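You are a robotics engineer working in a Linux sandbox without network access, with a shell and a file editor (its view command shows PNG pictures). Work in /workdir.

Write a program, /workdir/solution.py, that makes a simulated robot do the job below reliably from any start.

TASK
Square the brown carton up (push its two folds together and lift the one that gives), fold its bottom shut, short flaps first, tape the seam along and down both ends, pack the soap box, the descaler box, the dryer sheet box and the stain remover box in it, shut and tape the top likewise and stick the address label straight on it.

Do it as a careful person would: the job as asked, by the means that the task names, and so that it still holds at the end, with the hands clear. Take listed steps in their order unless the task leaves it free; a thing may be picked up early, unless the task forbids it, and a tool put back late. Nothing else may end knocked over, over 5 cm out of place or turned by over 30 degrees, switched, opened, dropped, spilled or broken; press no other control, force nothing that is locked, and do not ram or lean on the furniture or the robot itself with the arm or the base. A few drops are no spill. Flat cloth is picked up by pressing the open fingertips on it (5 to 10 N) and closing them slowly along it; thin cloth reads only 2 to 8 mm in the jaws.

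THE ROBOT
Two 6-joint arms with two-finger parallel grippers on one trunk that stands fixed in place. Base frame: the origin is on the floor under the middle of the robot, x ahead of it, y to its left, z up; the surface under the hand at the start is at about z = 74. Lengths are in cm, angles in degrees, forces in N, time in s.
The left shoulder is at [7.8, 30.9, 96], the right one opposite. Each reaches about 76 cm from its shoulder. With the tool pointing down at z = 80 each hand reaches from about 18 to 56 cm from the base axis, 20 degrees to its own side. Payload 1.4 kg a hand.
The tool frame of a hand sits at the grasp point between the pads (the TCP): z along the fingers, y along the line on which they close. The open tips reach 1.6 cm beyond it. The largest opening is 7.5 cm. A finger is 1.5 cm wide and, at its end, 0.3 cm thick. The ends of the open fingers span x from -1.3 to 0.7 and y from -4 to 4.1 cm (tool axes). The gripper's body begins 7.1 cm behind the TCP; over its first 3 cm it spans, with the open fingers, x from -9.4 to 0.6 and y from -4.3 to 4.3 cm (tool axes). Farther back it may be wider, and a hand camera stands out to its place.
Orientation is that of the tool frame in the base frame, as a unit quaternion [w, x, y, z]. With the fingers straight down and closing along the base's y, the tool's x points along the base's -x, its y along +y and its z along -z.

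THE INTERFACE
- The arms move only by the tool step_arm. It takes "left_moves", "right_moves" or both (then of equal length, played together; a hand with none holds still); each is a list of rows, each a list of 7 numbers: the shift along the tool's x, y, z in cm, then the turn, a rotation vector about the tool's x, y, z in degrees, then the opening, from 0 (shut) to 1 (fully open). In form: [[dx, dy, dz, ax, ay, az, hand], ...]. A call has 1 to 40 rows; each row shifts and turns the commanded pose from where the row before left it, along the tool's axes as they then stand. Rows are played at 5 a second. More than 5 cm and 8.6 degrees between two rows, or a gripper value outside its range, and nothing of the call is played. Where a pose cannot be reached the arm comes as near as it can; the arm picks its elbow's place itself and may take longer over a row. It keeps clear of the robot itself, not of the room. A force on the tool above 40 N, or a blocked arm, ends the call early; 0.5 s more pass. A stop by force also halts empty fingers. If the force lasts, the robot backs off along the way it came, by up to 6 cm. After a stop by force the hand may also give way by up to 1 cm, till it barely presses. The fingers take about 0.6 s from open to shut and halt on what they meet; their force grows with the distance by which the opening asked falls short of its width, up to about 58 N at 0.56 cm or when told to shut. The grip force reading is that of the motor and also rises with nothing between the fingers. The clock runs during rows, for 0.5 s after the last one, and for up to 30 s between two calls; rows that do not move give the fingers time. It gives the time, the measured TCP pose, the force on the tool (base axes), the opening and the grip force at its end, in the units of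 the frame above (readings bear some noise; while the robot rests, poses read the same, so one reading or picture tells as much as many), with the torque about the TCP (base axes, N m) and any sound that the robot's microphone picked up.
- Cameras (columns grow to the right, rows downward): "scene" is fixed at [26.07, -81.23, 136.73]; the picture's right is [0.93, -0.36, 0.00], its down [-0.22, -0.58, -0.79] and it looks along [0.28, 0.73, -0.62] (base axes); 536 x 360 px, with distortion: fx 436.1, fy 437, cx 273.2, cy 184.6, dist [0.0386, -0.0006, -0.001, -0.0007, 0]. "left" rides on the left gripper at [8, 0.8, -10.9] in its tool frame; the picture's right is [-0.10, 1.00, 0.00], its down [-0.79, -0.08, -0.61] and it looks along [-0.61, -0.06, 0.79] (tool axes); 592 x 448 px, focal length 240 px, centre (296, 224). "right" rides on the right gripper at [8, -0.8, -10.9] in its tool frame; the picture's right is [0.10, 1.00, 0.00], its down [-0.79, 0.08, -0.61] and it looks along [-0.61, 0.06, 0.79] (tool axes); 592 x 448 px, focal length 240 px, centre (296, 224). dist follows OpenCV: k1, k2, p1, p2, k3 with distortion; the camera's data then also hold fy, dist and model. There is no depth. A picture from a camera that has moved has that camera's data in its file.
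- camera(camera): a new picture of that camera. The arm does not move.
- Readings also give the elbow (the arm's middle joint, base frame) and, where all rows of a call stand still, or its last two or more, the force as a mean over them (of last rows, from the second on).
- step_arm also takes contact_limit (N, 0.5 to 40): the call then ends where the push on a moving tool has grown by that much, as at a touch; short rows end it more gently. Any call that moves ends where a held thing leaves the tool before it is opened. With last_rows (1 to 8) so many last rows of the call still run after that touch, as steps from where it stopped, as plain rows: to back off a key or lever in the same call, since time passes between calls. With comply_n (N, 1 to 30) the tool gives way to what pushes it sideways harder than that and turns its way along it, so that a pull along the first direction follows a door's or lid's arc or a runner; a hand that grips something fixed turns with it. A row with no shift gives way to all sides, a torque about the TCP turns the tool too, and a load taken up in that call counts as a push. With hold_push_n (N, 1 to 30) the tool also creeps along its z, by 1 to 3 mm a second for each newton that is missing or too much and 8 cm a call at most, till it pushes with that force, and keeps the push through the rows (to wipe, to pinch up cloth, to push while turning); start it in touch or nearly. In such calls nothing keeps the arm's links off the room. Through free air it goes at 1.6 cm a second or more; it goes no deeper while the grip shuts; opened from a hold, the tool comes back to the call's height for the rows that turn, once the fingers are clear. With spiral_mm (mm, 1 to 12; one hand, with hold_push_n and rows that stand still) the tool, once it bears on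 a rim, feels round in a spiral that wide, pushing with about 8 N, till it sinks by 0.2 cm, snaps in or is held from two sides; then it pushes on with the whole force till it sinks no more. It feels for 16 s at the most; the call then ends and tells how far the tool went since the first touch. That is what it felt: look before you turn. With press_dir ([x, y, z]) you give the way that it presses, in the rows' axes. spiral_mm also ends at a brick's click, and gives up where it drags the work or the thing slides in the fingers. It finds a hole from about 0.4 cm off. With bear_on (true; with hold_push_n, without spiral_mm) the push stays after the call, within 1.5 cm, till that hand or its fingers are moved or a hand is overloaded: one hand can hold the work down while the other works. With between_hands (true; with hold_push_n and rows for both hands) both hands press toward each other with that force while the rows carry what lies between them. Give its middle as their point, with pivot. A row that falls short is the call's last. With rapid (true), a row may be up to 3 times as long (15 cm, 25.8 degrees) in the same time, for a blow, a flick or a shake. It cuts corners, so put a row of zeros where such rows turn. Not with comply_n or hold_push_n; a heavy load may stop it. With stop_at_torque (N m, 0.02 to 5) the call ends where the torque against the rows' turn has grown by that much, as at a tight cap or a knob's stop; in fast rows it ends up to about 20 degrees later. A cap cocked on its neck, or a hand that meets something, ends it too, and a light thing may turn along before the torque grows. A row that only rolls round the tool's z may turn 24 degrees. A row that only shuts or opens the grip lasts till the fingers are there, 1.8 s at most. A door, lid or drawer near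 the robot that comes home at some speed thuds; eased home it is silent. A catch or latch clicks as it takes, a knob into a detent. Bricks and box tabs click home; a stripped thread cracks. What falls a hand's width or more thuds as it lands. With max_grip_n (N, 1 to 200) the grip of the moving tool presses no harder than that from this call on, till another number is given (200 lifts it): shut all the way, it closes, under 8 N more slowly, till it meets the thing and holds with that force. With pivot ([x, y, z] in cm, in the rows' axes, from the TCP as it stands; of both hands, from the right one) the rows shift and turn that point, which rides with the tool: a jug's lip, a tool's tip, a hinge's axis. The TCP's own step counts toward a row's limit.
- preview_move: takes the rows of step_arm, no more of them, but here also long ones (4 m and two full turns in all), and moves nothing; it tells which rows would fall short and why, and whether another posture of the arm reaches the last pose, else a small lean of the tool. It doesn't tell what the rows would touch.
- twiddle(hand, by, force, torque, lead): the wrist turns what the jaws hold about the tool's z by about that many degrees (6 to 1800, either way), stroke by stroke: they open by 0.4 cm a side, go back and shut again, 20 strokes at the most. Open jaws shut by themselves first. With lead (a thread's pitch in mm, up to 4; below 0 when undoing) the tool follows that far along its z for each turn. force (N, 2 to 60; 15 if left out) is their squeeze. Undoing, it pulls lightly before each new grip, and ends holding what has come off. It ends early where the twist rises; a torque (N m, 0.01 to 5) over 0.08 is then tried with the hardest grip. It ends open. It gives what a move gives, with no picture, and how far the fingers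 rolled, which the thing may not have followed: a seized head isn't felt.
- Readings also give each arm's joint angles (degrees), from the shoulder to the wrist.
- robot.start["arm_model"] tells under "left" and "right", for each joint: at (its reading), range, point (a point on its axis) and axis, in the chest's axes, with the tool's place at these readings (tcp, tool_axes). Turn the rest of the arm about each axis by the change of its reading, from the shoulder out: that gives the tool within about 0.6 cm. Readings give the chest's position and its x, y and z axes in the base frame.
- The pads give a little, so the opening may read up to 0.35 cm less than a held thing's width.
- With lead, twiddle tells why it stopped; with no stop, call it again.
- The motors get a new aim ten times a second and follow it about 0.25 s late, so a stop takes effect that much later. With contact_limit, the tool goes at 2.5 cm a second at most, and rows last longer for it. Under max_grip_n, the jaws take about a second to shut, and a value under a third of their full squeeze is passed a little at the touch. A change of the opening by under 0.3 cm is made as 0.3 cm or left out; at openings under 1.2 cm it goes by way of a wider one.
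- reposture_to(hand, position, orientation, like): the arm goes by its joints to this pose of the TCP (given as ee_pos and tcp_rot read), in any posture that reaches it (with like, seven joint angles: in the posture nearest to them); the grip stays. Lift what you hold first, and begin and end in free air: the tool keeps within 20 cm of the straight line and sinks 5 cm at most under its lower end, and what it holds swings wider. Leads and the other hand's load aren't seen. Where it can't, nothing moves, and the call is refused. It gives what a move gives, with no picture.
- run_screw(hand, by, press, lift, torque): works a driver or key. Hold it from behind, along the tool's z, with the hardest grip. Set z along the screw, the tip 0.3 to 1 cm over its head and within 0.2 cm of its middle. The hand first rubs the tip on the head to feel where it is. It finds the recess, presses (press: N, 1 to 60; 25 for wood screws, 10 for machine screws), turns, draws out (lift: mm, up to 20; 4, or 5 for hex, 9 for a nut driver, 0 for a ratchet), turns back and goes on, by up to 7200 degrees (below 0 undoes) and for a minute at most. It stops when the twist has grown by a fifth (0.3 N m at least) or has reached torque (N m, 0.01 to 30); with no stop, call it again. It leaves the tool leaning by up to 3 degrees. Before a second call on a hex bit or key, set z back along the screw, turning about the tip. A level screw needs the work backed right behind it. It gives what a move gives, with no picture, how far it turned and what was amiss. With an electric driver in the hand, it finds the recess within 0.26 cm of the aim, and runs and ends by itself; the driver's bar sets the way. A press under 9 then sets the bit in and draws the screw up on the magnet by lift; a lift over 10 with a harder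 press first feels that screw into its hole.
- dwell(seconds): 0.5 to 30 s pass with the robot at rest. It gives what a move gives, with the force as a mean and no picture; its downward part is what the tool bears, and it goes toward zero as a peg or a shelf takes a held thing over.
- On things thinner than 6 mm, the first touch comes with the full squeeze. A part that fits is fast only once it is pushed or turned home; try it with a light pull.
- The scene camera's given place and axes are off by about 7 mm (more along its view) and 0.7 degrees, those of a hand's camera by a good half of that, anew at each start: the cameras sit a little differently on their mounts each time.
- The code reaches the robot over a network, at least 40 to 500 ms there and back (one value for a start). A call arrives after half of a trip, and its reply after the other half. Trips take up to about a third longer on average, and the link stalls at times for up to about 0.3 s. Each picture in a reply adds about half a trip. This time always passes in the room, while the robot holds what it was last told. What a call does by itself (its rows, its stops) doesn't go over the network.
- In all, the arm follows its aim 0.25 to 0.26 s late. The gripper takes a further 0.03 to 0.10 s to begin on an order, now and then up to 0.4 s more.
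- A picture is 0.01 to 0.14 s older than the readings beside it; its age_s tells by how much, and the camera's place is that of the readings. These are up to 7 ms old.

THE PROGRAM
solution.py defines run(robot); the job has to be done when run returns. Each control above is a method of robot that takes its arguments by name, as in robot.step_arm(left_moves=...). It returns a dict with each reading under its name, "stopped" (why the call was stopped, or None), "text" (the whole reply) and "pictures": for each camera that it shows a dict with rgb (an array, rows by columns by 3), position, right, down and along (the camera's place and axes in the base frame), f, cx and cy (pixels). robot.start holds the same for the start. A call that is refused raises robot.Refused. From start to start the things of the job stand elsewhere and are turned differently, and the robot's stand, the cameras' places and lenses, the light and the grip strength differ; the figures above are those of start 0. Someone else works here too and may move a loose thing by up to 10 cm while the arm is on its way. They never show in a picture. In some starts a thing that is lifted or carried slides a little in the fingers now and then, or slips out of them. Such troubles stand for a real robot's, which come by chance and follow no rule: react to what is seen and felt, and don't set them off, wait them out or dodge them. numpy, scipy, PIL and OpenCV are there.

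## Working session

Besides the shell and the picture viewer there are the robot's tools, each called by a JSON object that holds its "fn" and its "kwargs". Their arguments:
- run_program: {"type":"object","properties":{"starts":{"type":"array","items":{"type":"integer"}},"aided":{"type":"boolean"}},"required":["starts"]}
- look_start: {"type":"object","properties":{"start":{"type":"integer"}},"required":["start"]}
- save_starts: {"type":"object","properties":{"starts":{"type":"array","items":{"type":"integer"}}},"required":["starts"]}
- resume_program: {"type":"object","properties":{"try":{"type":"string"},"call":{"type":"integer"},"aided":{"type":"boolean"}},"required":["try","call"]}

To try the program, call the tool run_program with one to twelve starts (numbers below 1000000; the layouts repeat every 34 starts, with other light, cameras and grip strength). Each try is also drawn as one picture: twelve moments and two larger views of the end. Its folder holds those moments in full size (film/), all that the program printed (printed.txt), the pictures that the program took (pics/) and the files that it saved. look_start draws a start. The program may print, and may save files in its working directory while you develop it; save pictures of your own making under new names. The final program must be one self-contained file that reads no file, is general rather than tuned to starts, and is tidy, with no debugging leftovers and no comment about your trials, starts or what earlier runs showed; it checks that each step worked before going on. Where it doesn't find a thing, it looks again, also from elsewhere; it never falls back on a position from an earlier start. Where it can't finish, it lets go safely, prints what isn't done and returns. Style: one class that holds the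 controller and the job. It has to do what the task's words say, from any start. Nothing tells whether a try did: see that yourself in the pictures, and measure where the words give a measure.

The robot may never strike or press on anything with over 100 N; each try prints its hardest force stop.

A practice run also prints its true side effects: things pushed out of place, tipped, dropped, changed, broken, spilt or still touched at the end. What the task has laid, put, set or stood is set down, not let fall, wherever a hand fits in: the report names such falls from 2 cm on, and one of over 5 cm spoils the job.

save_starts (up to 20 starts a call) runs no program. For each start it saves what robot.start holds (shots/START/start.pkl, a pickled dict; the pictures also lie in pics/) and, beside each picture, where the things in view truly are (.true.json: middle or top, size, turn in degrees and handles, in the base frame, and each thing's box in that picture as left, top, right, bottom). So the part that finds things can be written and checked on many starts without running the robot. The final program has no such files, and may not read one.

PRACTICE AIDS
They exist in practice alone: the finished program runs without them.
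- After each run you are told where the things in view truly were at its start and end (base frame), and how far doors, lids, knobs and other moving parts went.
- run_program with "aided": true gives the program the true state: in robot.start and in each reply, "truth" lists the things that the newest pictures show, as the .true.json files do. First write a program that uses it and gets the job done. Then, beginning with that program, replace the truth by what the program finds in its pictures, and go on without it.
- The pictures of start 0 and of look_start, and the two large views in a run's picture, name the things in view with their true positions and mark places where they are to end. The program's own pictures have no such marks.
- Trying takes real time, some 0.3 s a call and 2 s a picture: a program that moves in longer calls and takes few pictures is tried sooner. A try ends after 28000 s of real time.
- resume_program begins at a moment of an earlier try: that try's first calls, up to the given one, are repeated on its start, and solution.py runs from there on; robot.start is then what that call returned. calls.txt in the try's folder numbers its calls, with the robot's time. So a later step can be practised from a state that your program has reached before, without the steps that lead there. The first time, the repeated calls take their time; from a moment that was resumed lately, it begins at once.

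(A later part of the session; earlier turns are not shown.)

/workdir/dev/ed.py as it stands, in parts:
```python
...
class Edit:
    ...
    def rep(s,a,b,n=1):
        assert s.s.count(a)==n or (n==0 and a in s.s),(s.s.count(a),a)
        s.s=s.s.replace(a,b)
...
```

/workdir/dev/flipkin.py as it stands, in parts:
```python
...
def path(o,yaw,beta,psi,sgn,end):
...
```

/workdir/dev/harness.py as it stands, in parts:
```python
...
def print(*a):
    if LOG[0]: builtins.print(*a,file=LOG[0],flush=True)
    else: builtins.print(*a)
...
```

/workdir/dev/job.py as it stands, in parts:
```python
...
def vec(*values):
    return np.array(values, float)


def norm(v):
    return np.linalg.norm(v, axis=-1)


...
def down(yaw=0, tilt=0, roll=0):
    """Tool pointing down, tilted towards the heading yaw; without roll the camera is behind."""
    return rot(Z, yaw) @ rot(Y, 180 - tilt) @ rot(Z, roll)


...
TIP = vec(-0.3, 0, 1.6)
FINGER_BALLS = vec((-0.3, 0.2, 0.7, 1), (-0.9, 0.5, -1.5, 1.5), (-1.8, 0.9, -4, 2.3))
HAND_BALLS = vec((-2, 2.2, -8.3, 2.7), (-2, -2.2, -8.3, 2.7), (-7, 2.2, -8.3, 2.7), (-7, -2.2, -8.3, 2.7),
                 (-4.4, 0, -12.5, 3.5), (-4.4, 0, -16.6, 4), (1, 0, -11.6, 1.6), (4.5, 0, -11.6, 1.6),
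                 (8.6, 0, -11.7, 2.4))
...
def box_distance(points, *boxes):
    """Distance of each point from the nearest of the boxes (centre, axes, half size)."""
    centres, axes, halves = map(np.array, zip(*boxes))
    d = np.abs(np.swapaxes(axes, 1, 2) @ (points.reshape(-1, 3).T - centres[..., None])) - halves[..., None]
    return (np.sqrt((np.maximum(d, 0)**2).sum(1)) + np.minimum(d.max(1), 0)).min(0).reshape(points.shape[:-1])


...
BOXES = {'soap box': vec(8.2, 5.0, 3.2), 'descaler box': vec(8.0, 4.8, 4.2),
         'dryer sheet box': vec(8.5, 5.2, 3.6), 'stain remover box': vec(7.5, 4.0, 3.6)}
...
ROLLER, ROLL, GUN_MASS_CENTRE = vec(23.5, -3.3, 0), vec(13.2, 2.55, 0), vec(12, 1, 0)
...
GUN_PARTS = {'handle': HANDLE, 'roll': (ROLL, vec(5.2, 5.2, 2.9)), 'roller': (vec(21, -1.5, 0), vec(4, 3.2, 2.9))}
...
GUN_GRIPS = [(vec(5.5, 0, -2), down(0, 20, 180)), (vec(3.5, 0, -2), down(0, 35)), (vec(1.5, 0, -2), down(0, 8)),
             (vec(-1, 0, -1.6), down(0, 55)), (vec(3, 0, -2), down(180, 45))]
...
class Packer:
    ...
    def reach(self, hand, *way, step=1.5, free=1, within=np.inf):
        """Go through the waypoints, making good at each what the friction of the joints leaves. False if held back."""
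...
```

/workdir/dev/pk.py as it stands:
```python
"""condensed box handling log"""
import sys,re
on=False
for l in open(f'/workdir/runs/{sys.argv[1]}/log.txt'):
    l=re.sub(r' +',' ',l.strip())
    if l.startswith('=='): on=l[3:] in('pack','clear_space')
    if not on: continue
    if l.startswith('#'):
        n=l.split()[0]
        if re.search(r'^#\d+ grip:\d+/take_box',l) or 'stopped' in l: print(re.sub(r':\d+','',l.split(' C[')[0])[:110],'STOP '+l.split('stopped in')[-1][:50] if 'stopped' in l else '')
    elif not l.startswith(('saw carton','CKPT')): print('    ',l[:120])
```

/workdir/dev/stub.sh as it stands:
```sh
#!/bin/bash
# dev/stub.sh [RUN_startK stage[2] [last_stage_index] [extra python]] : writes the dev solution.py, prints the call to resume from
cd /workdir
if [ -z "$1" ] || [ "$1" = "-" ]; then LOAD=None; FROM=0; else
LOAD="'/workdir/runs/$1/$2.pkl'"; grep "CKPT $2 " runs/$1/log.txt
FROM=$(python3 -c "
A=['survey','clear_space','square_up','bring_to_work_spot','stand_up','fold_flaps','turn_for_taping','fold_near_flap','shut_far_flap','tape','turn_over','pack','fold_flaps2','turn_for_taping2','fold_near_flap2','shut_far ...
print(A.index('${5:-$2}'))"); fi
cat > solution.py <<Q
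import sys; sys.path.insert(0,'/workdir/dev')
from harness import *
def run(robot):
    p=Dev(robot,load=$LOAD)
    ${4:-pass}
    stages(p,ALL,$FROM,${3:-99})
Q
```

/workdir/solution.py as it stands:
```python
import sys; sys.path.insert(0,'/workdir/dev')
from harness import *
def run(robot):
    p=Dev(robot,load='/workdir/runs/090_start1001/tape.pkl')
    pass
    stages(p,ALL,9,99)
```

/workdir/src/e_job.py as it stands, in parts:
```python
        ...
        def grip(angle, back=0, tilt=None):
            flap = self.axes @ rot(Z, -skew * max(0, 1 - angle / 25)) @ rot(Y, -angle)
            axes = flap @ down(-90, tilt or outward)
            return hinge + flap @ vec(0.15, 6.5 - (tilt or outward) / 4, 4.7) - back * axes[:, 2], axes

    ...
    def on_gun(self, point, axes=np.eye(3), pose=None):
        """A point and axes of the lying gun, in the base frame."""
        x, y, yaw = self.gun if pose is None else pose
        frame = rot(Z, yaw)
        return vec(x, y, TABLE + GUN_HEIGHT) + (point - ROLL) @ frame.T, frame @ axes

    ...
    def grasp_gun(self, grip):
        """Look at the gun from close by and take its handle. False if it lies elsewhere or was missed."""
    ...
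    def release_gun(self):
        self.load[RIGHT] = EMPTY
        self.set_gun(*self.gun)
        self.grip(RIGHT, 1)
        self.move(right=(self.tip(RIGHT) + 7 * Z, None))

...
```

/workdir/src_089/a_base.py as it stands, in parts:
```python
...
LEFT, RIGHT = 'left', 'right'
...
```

View /workdir/tmp/m.png

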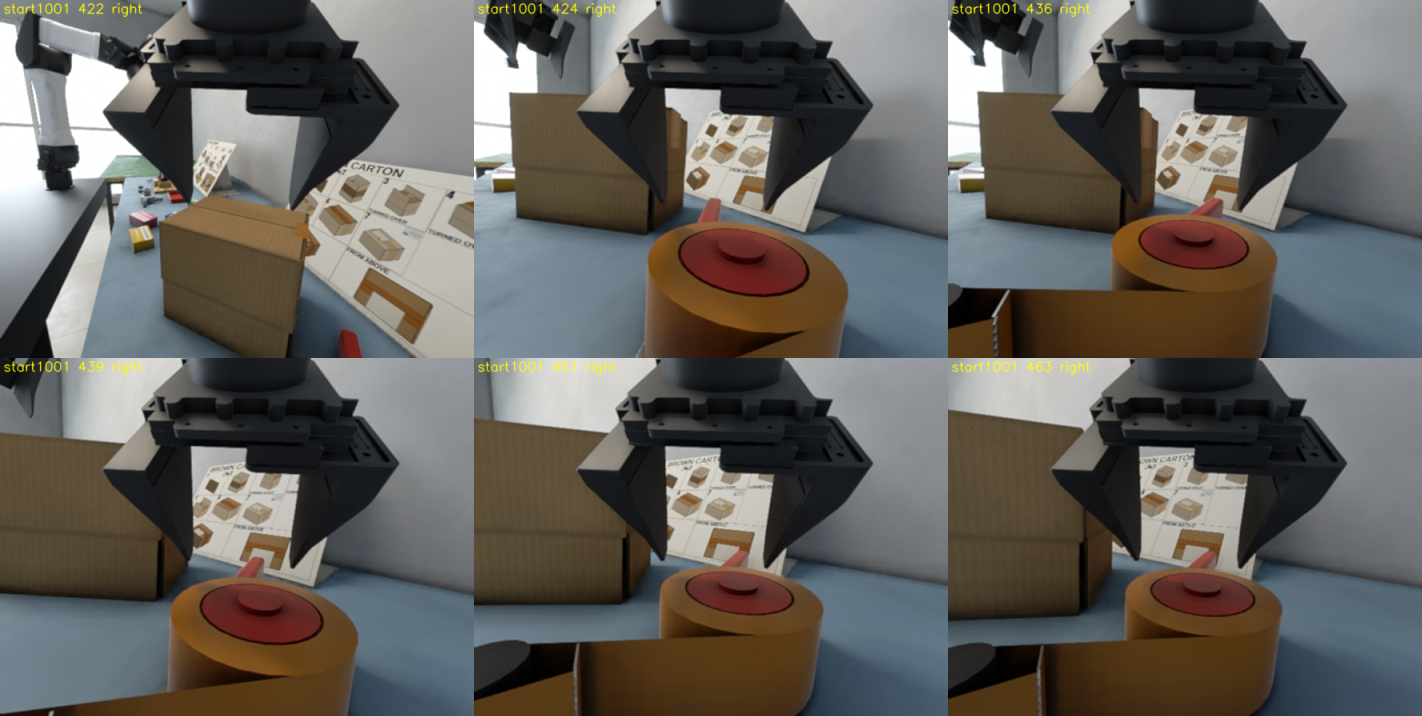

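```bash
cd /workdir; export OMP_NUM_THREADS=1 OPENBLAS_NUM_THREADS=1; grep -h "gun way" runs/0[78]*/log.txt | grep -o " [0-4]:" | sort | uniq -c; grep -l "gun way.* 4:" runs/*/log.txt; grep -n "HAND_BALLS\|FINGER_BALLS\|^TIP\|def down" -A2 src/a_base.py | head -40; cat > tmp/g4.py <<'E'
import sys; sys.path.insert(0,'/workdir/dev')
from job import *
np.set_printoptions(precision=1,suppress=True)
def gap(p,axes):
    fingers = FINGER_BALLS + vec(0, 3.75, 0, 0)
    tool=np.vstack([fingers, fingers*vec(1,-1,1,1),HAND_BALLS]); out=[]
    for back in (0,5,10):
        c=p-back*axes[:,2]+(tool[:,:3]-TIP)@axes.T
        d=c-ROLL; r=np.maximum(norm(d[:,:2])-5.2,0); z=np.maximum(abs(d[:,2])-2.9,0)
        g=np.hypot(r,z)-tool[:,3]; g2=box_distance(c,(GUN_PARTS['roller'][0],np.eye(3),GUN_PARTS['roller'][1]))-tool[:,3]
        out.append((round(g.min(),1),int(g.argmin())-2*len(fingers),round(g2.min(),1),round((c[:,2]+2.9-tool[:,3])[2*len(fingers):].min(),1)))
    return out
for g in GUN_GRIPS: print(g[0],gap(*g))
for x in (3,1,-1,-3):
  for t in (20,30,38,45): print(x,t,gap(vec(x,0,-2),down(180,t)))
E
python tmp/g4.py
```

```text
    103  0:
     20  1:
     29  2:
      1  4:
runs/079_start2/log.txt
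runs/090_start1001/log.txt
60:def down(yaw=0, tilt=0, roll=0):
61-    """Tool pointing down, tilted towards the heading yaw; without roll the camera is behind."""
62-    return rot(Z, yaw) @ rot(Y, 180 - tilt) @ rot(Z, roll)
--
72:TIP = vec(-0.3, 0, 1.6)
73:FINGER_BALLS = vec((-0.3, 0.2, 0.7, 1), (-0.9, 0.5, -1.5, 1.5), (-1.8, 0.9, -4, 2.3))
74:HAND_BALLS = vec((-2, 2.2, -8.3, 2.7), (-2, -2.2, -8.3, 2.7), (-7, 2.2, -8.3, 2.7), (-7, -2.2, -8.3, 2.7),
75-                 (-4.4, 0, -12.5, 3.5), (-4.4, 0, -16.6, 4), (1, 0, -11.6, 1.6), (4.5, 0, -11.6, 1.6),
76-                 (8.6, 0, -11.7, 2.4))
[ 5.5  0.  -2. ] [(np.float64(1.9), -3, np.float64(10.7), np.float64(5.2)), (np.float64(3.7), -3, np.float64(12.5), np.float64(9.9)), (np.float64(7.3), -3, np.float64(15.1), np.float64(14.6))]
[ 3.5  0.  -2. ] [(np.float64(4.1), -6, np.float64(12.7), np.float64(4.3)), (np.float64(7.0), -6, np.float64(15.9), np.float64(8.4)), (np.float64(10.5), -6, np.float64(19.2), np.float64(12.5))]
[ 1.5  0.  -2. ] [(np.float64(3.3), 2, np.float64(9.1), np.float64(8.2)), (np.float64(6.3), -5, np.float64(12.7), np.float64(13.2)), (np.float64(9.0), -6, np.float64(16.9), np.float64(18.1))]
[-1.   0.  -1.6] [(np.float64(8.8), -6, np.float64(17.7), np.float64(-0.8)), (np.float64(12.9), -6, np.float64(21.8), np.float64(2.1)), (np.float64(17.1), -6, np.float64(26.0), np.float64(5.0))]
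[ 3.  0. -2.] [(np.float64(-1.5), 8, np.float64(-4.1), np.float64(1.6)), (np.float64(-0.2), -2, np.float64(-0.7), np.float64(5.1)), (np.float64(1.8), -3, np.float64(2.9), np.float64(8.7))]
3 20 [(np.float64(2.2), 8, np.float64(2.3), np.float64(8.0)), (np.float64(2.2), -3, np.float64(6.9), np.float64(12.7)), (np.float64(4.5), -3, np.float64(10.6), np.float64(17.4))]
3 30 [(np.float64(-0.2), 8, np.float64(-0.2), np.float64(5.6)), (np.float64(1.2), -3, np.float64(4.1), np.float64(9.9)), (np.float64(3.5), -3, np.float64(8.4), np.float64(14.2))]
3 38 [(np.float64(-2.0), 8, np.float64(-2.3), np.float64(3.5)), (np.float64(0.5), -2, np.float64(1.6), np.float64(7.4)), (np.float64(2.7), -3, np.float64(5.6), np.float64(11.4))]
3 45 [(np.float64(-1.5), 8, np.float64(-4.1), np.float64(1.6)), (np.float64(-0.2), -2, np.float64(-0.7), np.float64(5.1)), (np.float64(1.8), -3, np.float64(2.9), np.float64(8.7))]
1 20 [(np.float64(2.2), 8, np.float64(3.1), np.float64(8.0)), (np.float64(4.1), -3, np.float64(7.0), np.float64(12.7)), (np.float64(5.3), -3, np.float64(11.6), np.float64(17.4))]
1 30 [(np.float64(-0.2), 8, np.float64(0.3), np.float64(5.6)), (np.float64(2.9), -2, np.float64(4.1), np.float64(9.9)), (np.float64(3.8), -3, np.float64(8.4), np.float64(14.2))]
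1 38 [(np.float64(-2.3), 8, np.float64(-1.6), np.float64(3.5)), (np.float64(1.8), -2, np.float64(1.6), np.float64(7.4)), (np.float64(2.7), -3, np.float64(5.6), np.float64(11.4))]
1 45 [(np.float64(-2.4), 8, np.float64(-2.1), np.float64(1.6)), (np.float64(0.5), 8, np.float64(-0.7), np.float64(5.1)), (np.float64(1.8), -3, np.float64(2.9), np.float64(8.7))]
-1 20 [(np.float64(2.2), 8, np.float64(4.4), np.float64(8.0)), (np.float64(6.0), -2, np.float64(7.4), np.float64(12.7)), (np.float64(6.6), -3, np.float64(11.7), np.float64(17.4))]
-1 30 [(np.float64(-0.2), 8, np.float64(1.8), np.float64(5.6)), (np.float64(4.1), 8, np.float64(4.2), np.float64(9.9)), (np.float64(4.8), -3, np.float64(8.4), np.float64(14.2))]
-1 38 [(np.float64(-2.3), 8, np.float64(0.4), np.float64(3.5)), (np.float64(1.6), 8, np.float64(1.6), np.float64(7.4)), (np.float64(3.4), -3, np.float64(5.6), np.float64(11.4))]
-1 45 [(np.float64(-2.4), 8, np.float64(-0.1), np.float64(1.6)), (np.float64(-0.6), 8, np.float64(-0.7), np.float64(5.1)), (np.float64(2.2), -3, np.float64(2.9), np.float64(8.7))]
-3 20 [(np.float64(2.2), 8, np.float64(6.0), np.float64(8.0)), (np.float64(6.9), 8, np.float64(8.3), np.float64(12.7)), (np.float64(8.1), -3, np.float64(12.0), np.float64(17.4))]
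-3 30 [(np.float64(-0.2), 8, np.float64(3.6), np.float64(5.6)), (np.float64(4.1), 8, np.float64(4.8), np.float64(9.9)), (np.float64(6.2), -3, np.float64(8.4), np.float64(14.2))]
-3 38 [(np.float64(-2.3), 8, np.float64(2.4), np.float64(3.5)), (np.float64(1.6), 8, np.float64(2.0), np.float64(7.4)), (np.float64(4.7), -3, np.float64(5.6), np.float64(11.4))]
-3 45 [(np.float64(-2.4), 8, np.float64(1.9), np.float64(1.6)), (np.float64(-0.7), 8, np.float64(-0.5), np.float64(5.1)), (np.float64(3.2), 8, np.float64(2.9), np.float64(8.7))]
```

```bash
cd /workdir; cat > tmp/e1.py <<'E'
import sys; sys.path.insert(0,'/workdir/dev')
from ed import Edit
with Edit('b_things') as e:
    e.rep("(vec(-1, 0, -1.6), down(0, 55)), (vec(3, 0, -2), down(180, 45))]","(vec(-1, 0, -1.6), down(0, 48)), (vec(1.5, 0, -2), down(180, 22))]")
with Edit('e_job') as e:
    e.rep("""        self.reach(RIGHT, (p - 5 * axes[:, 2], axes), (p, None))
        self.grip(RIGHT, 0, max_grip_n=200)
        self.gun_moved,""","""        if self.reach(RIGHT, (p - 5 * axes[:, 2], axes), (p, None), within=1.5):
            self.grip(RIGHT, 0, max_grip_n=200)
        self.gun_moved,""")
    e.rep("""            if not self.grasp_gun(GUN_GRIPS[grip]):
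                continue
""","""            if not self.grasp_gun(grip):
                continue
""")
    e.rep("""        expected, (p, axes) = self.gun, self.on_gun(*grip)
""","""        point, tool = GUN_GRIPS[grip]
        expected, (p, axes) = self.gun, self.on_gun(point, tool)
""")
    e.rep("""        p, axes = self.on_gun(*grip)
""","""        p, axes = self.on_gun(point, tool)
""")
    e.rep("""        self.gun_moved, self.held_gun = True, grip[1].T
        self.roller = self.held_gun @ (ROLLER - grip[0]) + TIP
""","""        self.gun_moved, self.held_gun = True, tool.T
        self.roller = self.held_gun @ (ROLLER - point) + TIP
""")
    e.rep("""            return True
        self.release_gun()
        return False
""","""            return True
        self.misses[grip] += 1
        self.release_gun()
        return False
""")
    e.rep("queue = [(0, False, [(grip, *first)])","queue = [(6 * self.misses[grip]**2, False, [(grip, *first)])")
    e.rep("""for grip in range(len(GUN_GRIPS))]

        def held""","""for grip in range(len(GUN_GRIPS))]
        heapq.heapify(queue)

        def held""")
with Edit('c_control') as e:
    e.rep("self.misses = dict.fromkeys(BOXES, 0)","self.misses = Counter()  # failed grasps, by box or by grip on the gun")
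with Edit('a_base') as e:
    e.rep("from contextlib import","from collections import Counter\nfrom contextlib import")
E
python tmp/e1.py; sed -n 1,22p src/a_base.py; grep -n "misses" dev/harness.py; sed -n 120,220p dev/harness.py; cat dev/mockf.py
```

```text
"""Set up a flat carton, tape its bottom, pack four boxes, tape its top and label it.

Lengths are in cm, angles in degrees and forces in N, all in the base frame.
"""
import heapq
import re
from collections import Counter
from contextlib import suppress
from itertools import accumulate, product, takewhile
from types import SimpleNamespace

import cv2
import numpy as np
from scipy.linalg import block_diag
from scipy.spatial.transform import Rotation

X, Y, Z = np.eye(3)
ZERO, EMPTY = np.zeros(3), np.zeros((0, 4))
LEFT, RIGHT = 'left', 'right'
OTHER = {LEFT: RIGHT, RIGHT: LEFT}
TABLE = 74.0

    mock=True
    class Refused(Exception): pass
    def __init__(s,n):
        from viz import truth
        s.start=pickle.load(open(f'/workdir/shots/{n%34}/start.pkl','rb')); s.start['truth']=list(truth(n).values()); s.rows=0; s.layout=n%34; s.pushes=[]
        def spy(hand,p,axes,*a,**k):
            P,R=PUSH(hand,p,axes,*a,**k); pt=k.get('point',a[2] if len(a)>2 else TIP); s.pushes=s.pushes[-40:]+[(hand,P-R@pt,R,p-axes@pt,axes)]; return P,R
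        job.pushing=spy
    def step_arm(s,**k):
        r={a:b for a,b in s.start.items() if a not in('truth','pictures')}; r['stopped']=None; r['text']=''; r['heard']='rip'
        for h in OTHER:
            p,R,g=s.p.command[h]
            for hh,P1,R1,P0,R0 in s.pushes[::-1]:
                if hh==h and np.abs(R1-R).max()<1e-6 and norm(P1-p)<4: p,R=P0+p-P1,R0; break
            q=Rotation.from_matrix(R).as_quat(); r[h+'_ee_pos']=list(p); r[h+'_tcp_rot']=[q[3],*q[:3]]
            for row in k.get(h+'_moves',[]):
                assert norm(row[:3])<=5 and norm(row[3:6])<=8.6,row
        s.rows+=max(len(k.get(h+'_moves',[])) for h in OTHER)
        return r
    def camera(s,camera): return {'pictures':s.start['pictures']}
class Dev(Packer):
    """truth in place of vision"""
    def __init__(s,robot,load=None):
        px=Proxy(robot); px.p=s
        if px.mock: robot.p=s
        else:
            LOG[0]=open('log.txt','w')
            if not load: pickle.dump({k:v for k,v in robot.start.items()},open('start.pkl','wb'))
        Packer.__init__(s,px)
        if load:
            d=pickle.load(open(load,'rb')); px.n=d.pop('n'); T=d.pop('T'); px.T={**T,**{k:dict(v,n=px.n) for k,v in px.T.items()}} if not px.mock else T
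            r=d.pop('reading'); s.__dict__.update(d); s.on_table=np.float32(s.on_table)
            if px.mock or 'left_ee_pos' not in s.reading: s.reading=r
    def state(s): return {k:v for k,v in s.__dict__.items() if k not in SKIP}
    def save(s,name):
        if s.robot.mock: return
        pickle.dump(dict(s.state(),n=s.robot.n,T=s.robot.T,reading={k:v for k,v in s.reading.items() if k!='pictures'}),open(f'{name}.pkl','wb')); print('CKPT',name,'call',s.robot.n)
    def shoot(s,*cams):
        for c in cams: s.robot.camera(camera=c)
    def true_carton(s):
        p,R,sk,fl,n=carton_truth(s.robot.T)
        if n<s.robot.n-3: print('   stale truth',n)
        for flip in (np.diag([1,1,1]),np.diag([1,-1,-1]),np.diag([-1,-1,1]),np.diag([-1,1,-1])):
            if np.trace(s.axes.T@R@flip)>2: break
        R=R@flip
        return p,heading(R[:,0]),sk*(-flip[0,0]*flip[1,1])
    def trust(s,fit,least):
        s.q=fit.found if fit else 0; return Packer.trust(s,fit,least)
    def fit_carton(s,*a,**k):
        f=Packer.fit_carton(s,*a,**k); s.q=f.found; s.flaps_seen=f.values[4:]
        if f.found<0.6: print('   low carton fit q%.2f'%f.found,f.values)
        return f
    def report_carton(s,before):
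        p,yaw,sk=s.true_carton(); print('   saw carton: moved',s.centre-before,'err',s.centre-p,'yaw %.1f skew %.1f'%(wrap(heading(s.axes[:,0])-yaw),s.skew-sk),'flaps',s.flaps_seen,'q%.2f'%s.q)
    def see_carton(s,hands=(LEFT,RIGHT),skews=(0,),flaps=None,views=None):
        if s.robot.mock:
            for h in hands*(views is None): s.go_and_look(h)
            return []
        b=s.centre; v=Packer.see_carton(s,hands,skews,flaps,views); s.report_carton(b); return v
    def see_how_it_lies(s):
        if s.robot.mock: return s.see_carton()
        b=s.centre; Packer.see_how_it_lies(s); s.report_carton(b)
    def tape_found(s,*a): return vec((1,1,1),(0,0,0)) if s.robot.mock else Packer.tape_found(s,*a)
    def see_seam(s):
        if s.robot.mock: s.set_carton(upper=SHUT); return True
        b=s.centre; r=Packer.see_seam(s); s.report_carton(b); return r
    def glance(s,*c):
        if s.robot.mock: return True
        b=s.centre; r=Packer.glance(s,*c)
        if s.skew>70: print('   saw folds',r,thing_error(s,s.robot.T,'carton'),'q%.2f'%s.q,'offsets',s.errors.mean[:12])
        else: s.report_carton(b)
        return r
    def checked(s,name,f,*a):
        if s.robot.mock: return
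        b=belief(s,name); f(s,*a); print('   saw',name,'moved',belief(s,name)-b,'err',thing_error(s,s.robot.T,name),'q%.2f'%s.q)
    def see_inside(s,name): return [0.5,0,0,0] if s.robot.mock else Packer.see_inside(s,name)
    def see_label(s): s.checked('label',Packer.see_label)
    def see_gun(s): s.checked('gun',Packer.see_gun)
    def see_box(s,hand,name): s.checked(name,Packer.see_box,hand,name)
    def look(s,*c):
        return [] if s.robot.mock else Packer.look(s,*c)
    def feel_table(s,h):
        if not s.robot.mock: Packer.feel_table(s,h)
    def survey(s):
        T=s.robot.T
        if not s.robot.mock:
            Packer.survey(s); print('  ',survey_report(s,s.robot.T)); print('   spot',vec(*s.spot),'gun',s.gun,'flat',s.centre,'%.0f'%heading(s.axes[:,0]),'offsets',s.errors.mean[:12]); return
        s.look_round(); c,yaw=flat_truth(T); s.set_carton(c,rot(Z,yaw)@rot(X,-90),FLAT_SKEW,OPEN,OPEN)
        w=pickle.load(open('/workdir/dev/world.pkl','rb'))[s.robot.r.layout]; s.table_edge=5*round(w['edge']/5); g=w['gun']
        if s.robot.r.layout in (23,33): s.table_edge=20
        hy=T['pump housing']['centre'][1] if 'pump housing' in T else {2:56,3:56,16:56,23:36,24:56,25:41,29:46,30:41}[s.robot.r.layout]
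        if g[1]>0 or g[2]>35: g=vec(s.table_edge+16,hy-101,10)
        s.set_gun(*(vec(g[0],g[1],0)+rot(Z,g[2])@ROLL)[:2],g[2])
        s.obstacles['back']=(vec(s.table_edge+64,0,TABLE),np.eye(3),vec(20,100,27)); s.obstacles['left']=(vec(s.table_edge+30,min(50,hy-6)+20,TABLE),np.eye(3),vec(30,20,7))
        s.on_table=np.float32((GRID[...,0]>s.table_edge)&(GRID[...,1]>s.gun[1]-16)); s.gun_home=s.gun; s.choose_spot(); print('   edge',s.table_edge,'spot',vec(*s.spot),'gun',s.gun,'flat',s.centre,'%.0f'%heading(s.axes[:,0]))
        for n in BOXES: s.set_box(n,T[n]['centre'],T[n]['yaw'])
        s.set_label(*thing_truth(T,'label'))
    def gap(s,h):
        if not s.robot.mock: return Packer.gap(s,h)
        f=inspect.stack(0)[1].function
        return 2.2 if 'gun' in f else BOXES[inspect.stack(0)[1].frame.f_locals['name']][1] if 'box' in f else 0.3
import sys,importlib.util,time,os; sys.path.insert(0,'/workdir/dev'); os.chdir('/workdir/tmp')
from harness import Mock
sp=importlib.util.spec_from_file_location('sol','/workdir/tmp/sol_full.py'); m=importlib.util.module_from_spec(sp); sp.loader.exec_module(m)
for a in sys.argv[1:]:
    t=time.time(); r=Mock(int(a)); print('START',a); m.run(r); print('calls',r.p.robot.n,'rows',r.rows,'cpu %.0f'%(time.time()-t))
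```

```bash
cd /workdir; export OMP_NUM_THREADS=1 OPENBLAS_NUM_THREADS=1; sed -i "s/s.on_table=np.float32(s.on_table)$/s.on_table=np.float32(s.on_table); s.misses=Counter(s.misses)/" dev/harness.py; cat tmp/sol_full.py; (python dev/mockf.py $(seq 0 2 33) > tmp/mock_a.txt 2>&1 &) ; (python dev/mockf.py $(seq 1 2 33) > tmp/mock_b.txt 2>&1 &); dev/stub.sh 090_start1001 tape
```

```text
import sys; sys.path.insert(0,'/workdir/dev')
from harness import *
def run(robot):
    p=Dev(robot,load=None)
    pass
    stages(p,ALL,0,99)
CKPT tape call 172
```

{"fn": "resume_program", "kwargs": {"try": "090_start1001", "call": 172, "aided": true}}

```text
start 1001: the program ran to its end; ended at 1009 s after 365 calls; force stops 0; side effects: parcel sheets broken; parcel front top is still touched; picture: runs/091_start1001/film.png
truly, at the start (base frame, cm): brown carton middle [40.0, -17.0, 74.2], turned -68.0 degrees; soap box middle [28.0, 8.0, 75.6], turned 99.0 degrees; brown carton inside top [35.9, -18.7, 81.8], turned -68.0 degrees; descaler box middle [39.0, 13.5, 76.1], turned 116.0 degrees; dryer sheet box middle [37.0, 0.8, 75.8], turned -86.0 degrees; stain remover box middle [54.5, -1.3, 75.8], turned 100.0 degrees; address label middle [52.6, 11.5, 81.5], turned -64.0 degrees; brown carton front bottom flap middle [31.8, -20.4, 74.2], turned to 0.0 degrees (shut 90.0, open 0.0); brown carton left bottom flap middle [31.0, -17.4, 74.8], turned to 0.0 degrees (shut 90.0, open 0.0); brown carton back bottom flap middle [37.5, -34.2, 75.1], turned to 0.0 degrees (shut 90.0, open 0.0); brown carton left wall middle [38.8, -14.2, 74.8], turned to 2.0 degrees (shut 90.0, open 0.0); brown carton right bottom flap middle [39.0, -36.9, 74.4], turned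 to -0.0 degrees (shut 90.0, open 0.0); brown carton back wall middle [45.7, -30.8, 75.1], turned to 178.0 degrees (shut 90.0, open 0.0); brown carton left top flap middle [46.7, -10.9, 74.8], turned to 0.0 degrees (shut 90.0, open 0.0); brown carton front top flap middle [48.2, -13.6, 74.2], turned to 0.0 degrees (shut 90.0, open 0.0); label feeder middle [54.9, 12.6, 77.7], turned -64.0 degrees
truly, at the end (base frame, cm): brown carton middle [42.3, -19.3, 82.4], turned -96.0 degrees; soap box middle [38.8, -15.5, 78.7], turned 86.0 degrees; descaler box middle [31.0, -14.7, 78.2], turned 87.0 degrees; brown carton front top flap middle [41.9, -19.0, 91.2], turned to -13.7 degrees (shut 90.0, open 0.0); brown carton right top flap middle [32.5, -27.1, 89.3], turned to 32.3 degrees (shut 90.0, open 0.0); brown carton left top flap middle [34.8, -11.7, 86.6], turned to 74.9 degrees (shut 90.0, open 0.0); brown carton right wall middle [33.6, -29.5, 81.5], turned to 87.4 degrees (shut 90.0, open 0.0); brown carton left wall middle [35.9, -8.3, 80.8], turned to 87.4 degrees (shut 90.0, open 0.0); brown carton back top flap middle [25.8, -18.0, 88.8], turned to 0.1 degrees (shut 90.0, open 0.0); brown carton back wall middle [27.2, -18.4, 80.0], turned to 92.6 degrees (shut 90.0, open 0.0); red tape gun middle [43.8, -48.3, 76.9], turned -136.0 degrees; label feeder middle [54.9, 12.6, 77.7], turned -64.0 degrees; carton leaflet middle [73.8, -24.0, 87.3], turned -90.0 degrees
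truly, parts that move: brown carton front bottom flap turns from 90 (shut) to 0 (open) degrees: 0 at the start, -0.5 to 90.3 on the way, 90.1 at the end; brown carton left bottom flap turns from 90 (shut) to 0 (open) degrees: 0 at the start, -1.5 to 125.7 on the way, 89.7 at the end; brown carton back bottom flap turns from 90 (shut) to 0 (open) degrees: 0 at the start, -1.8 to 90.3 on the way, 89.8 at the end; brown carton left wall turns from 90 (shut) to 0 (open) degrees: 2 at the start, 2 to 135 on the way, 87.4 at the end; brown carton right bottom flap turns from 90 (shut) to 0 (open) degrees: -0 at the start, -0.1 to 120 on the way, 89.8 at the end; brown carton back wall turns from 90 (shut) to 0 (open) degrees: 178 at the start, 45 to 178 on the way, 92.6 at the end; brown carton left top flap turns from 90 (shut) to 0 (open) degrees: 0 at the start, -2.2 to 124.5 on the way, 74.9 at the end; brown carton front top flap turns from 90 (shut) to 0 (open) degrees: 0 at the start, -14.3 to 3.9 on the way, -13.7 at the end
FAILED fold_flaps the right flap stuck
```

```bash
cd /workdir; grep -n "CKPT\|TROUBLE\|late\|wall \|tape \|inside\|heard" runs/091_start1001/log.txt | cut -c1-150 | sed -e 's/ R\[.*heard/ heard/' | awk 'NR<70'; python dev/pk.py 091_start1001 | cut -c1-200
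```

```text
1:CKPT tape call 172
36:       late 1.3
39:       late 0.0
40:#204 roll:1641/tape_seam:1710/tape:1678 heard': 'rip'}
42:       wall 0.4
43:#205 roll:1641/tape_seam:1716/tape:1678 heard': 'rip'}
55:#211 roll:1641/tape_seam:1716/tape:1678 heard': 'rip'}
59:#213 roll:1641/tape_seam:1716/tape:1678 heard': 'rip'}
61:#214 roll:1641/tape_seam:1716/tape:1678 heard': 'rip'}
70:#220 roll:1641/tape_seam:1721/tape:1678 heard': 'rip, rip'}
72:#221 roll:1641/tape_seam:1721/tape:1678 heard': 'rip'}
76:#223 roll:1641/tape_seam:1721/tape:1678 heard': 'rip'}
78:#224 roll:1641/tape_seam:1721/tape:1678 heard': 'rip'}
82:#226 roll:1641/tape_seam:1721/tape:1678 heard': 'rip'}
90:#230 roll:1641/tape_seam:1721/tape:1678 heard': 'rip'}
106:#238 roll:1641/tape_seam:1726/tape:1678 heard': 'snap'}
114:       tape [whole True
122:       tape [1. 1.] bare [0. 0.]
123:CKPT turn_over call 251
171:CKPT pack call 282
199:       inside soap box [25.  0.  0.  0.]
230:       inside descaler box [ 0. 22.  0.  0.]
256:#373 put_in:1990/fetch:1951/pack:2016 heard': 'crack'}
260:       inside dryer sheet box [ 0.  0. 16.  0.]
290:       inside stain remover box [ 0.  0. 11.  3.]
294:CKPT fold_flaps2 call 415
     == pack
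     saw soap box moved [-2. 1.5 -5.4] err [-0.3 -0.4 -2.6] q0.91
#290 grip/take_box/move_box/fetch/pack L[27.8 6.8 75.5] e0.3 F1 g5.01 
     moved soap l [29.6 6. ] -> [29. 0.] 109 c0.0
     saw soap box moved [-2. 0.3 1.6] err [-1.7 -0.3 -0.4] q0.48
#303 grip/take_box/put_in/fetch/pack R[25.2 1.3 75.5] e0.2 F1 g4.98 
     inside soap box [25. 0. 0. 0.]
     saw descaler box moved [-2.1 -2.3 -3.2] err [ 0.3 -0.8 -2.1] q0.91
#323 grip/take_box/move_box/fetch/pack L[38.5 13.9 76.1] e0.2 F2 g4.68 
     moved desc l [41.4 14.9] -> [29. 0.] 119 c0.0
     saw descaler box moved [-2.3 0.2 0.1] err [-2.1 -0. -1.9] q0.54
#336 grip/take_box/put_in/fetch/pack R[25.2 1.8 76. ] e0.3 F1 g4.68 
     inside descaler box [ 0. 22. 0. 0.]
     saw dryer sheet box moved [ 0.1 -0. -1.9] err [ 0.3 -0.5 -1.9] q0.93
#357 grip/take_box/move_box/fetch/pack L[29.1 18.3 75.3] e0.4 F1 g4.83 
     moved drye l [29. 19.] -> [29. 0.] 121 c0.0
     saw dryer sheet box moved [-1.3 0.5 -2.6] err [-1.3 0.1 -3.6] q0.51
#370 grip/take_box/put_in/fetch/pack R[25.9 1.6 75.4] e0.2 F1 g4.89 
     inside dryer sheet box [ 0. 0. 16. 0.]
     saw stain remover box moved [-0.5 -0.2 -2.5] err [ 0.7 -1.3 -2.5] q0.88
#390 grip/take_box/move_box/fetch/pack L[49.7 24.3 75.6] e0.1 F1 g3.90 
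     moved stai l [50. 25.] -> [29. 0.] 126 c0.0
     saw stain remover box moved [-1.9 0.2 -0.6] err [-1.9 0. -1.6] q0.55
#403 grip/take_box/put_in/fetch/pack R[25.4 1.5 75.5] e0.3 F2 g3.96 
     inside stain remover box [ 0. 0. 11. 3.]
```

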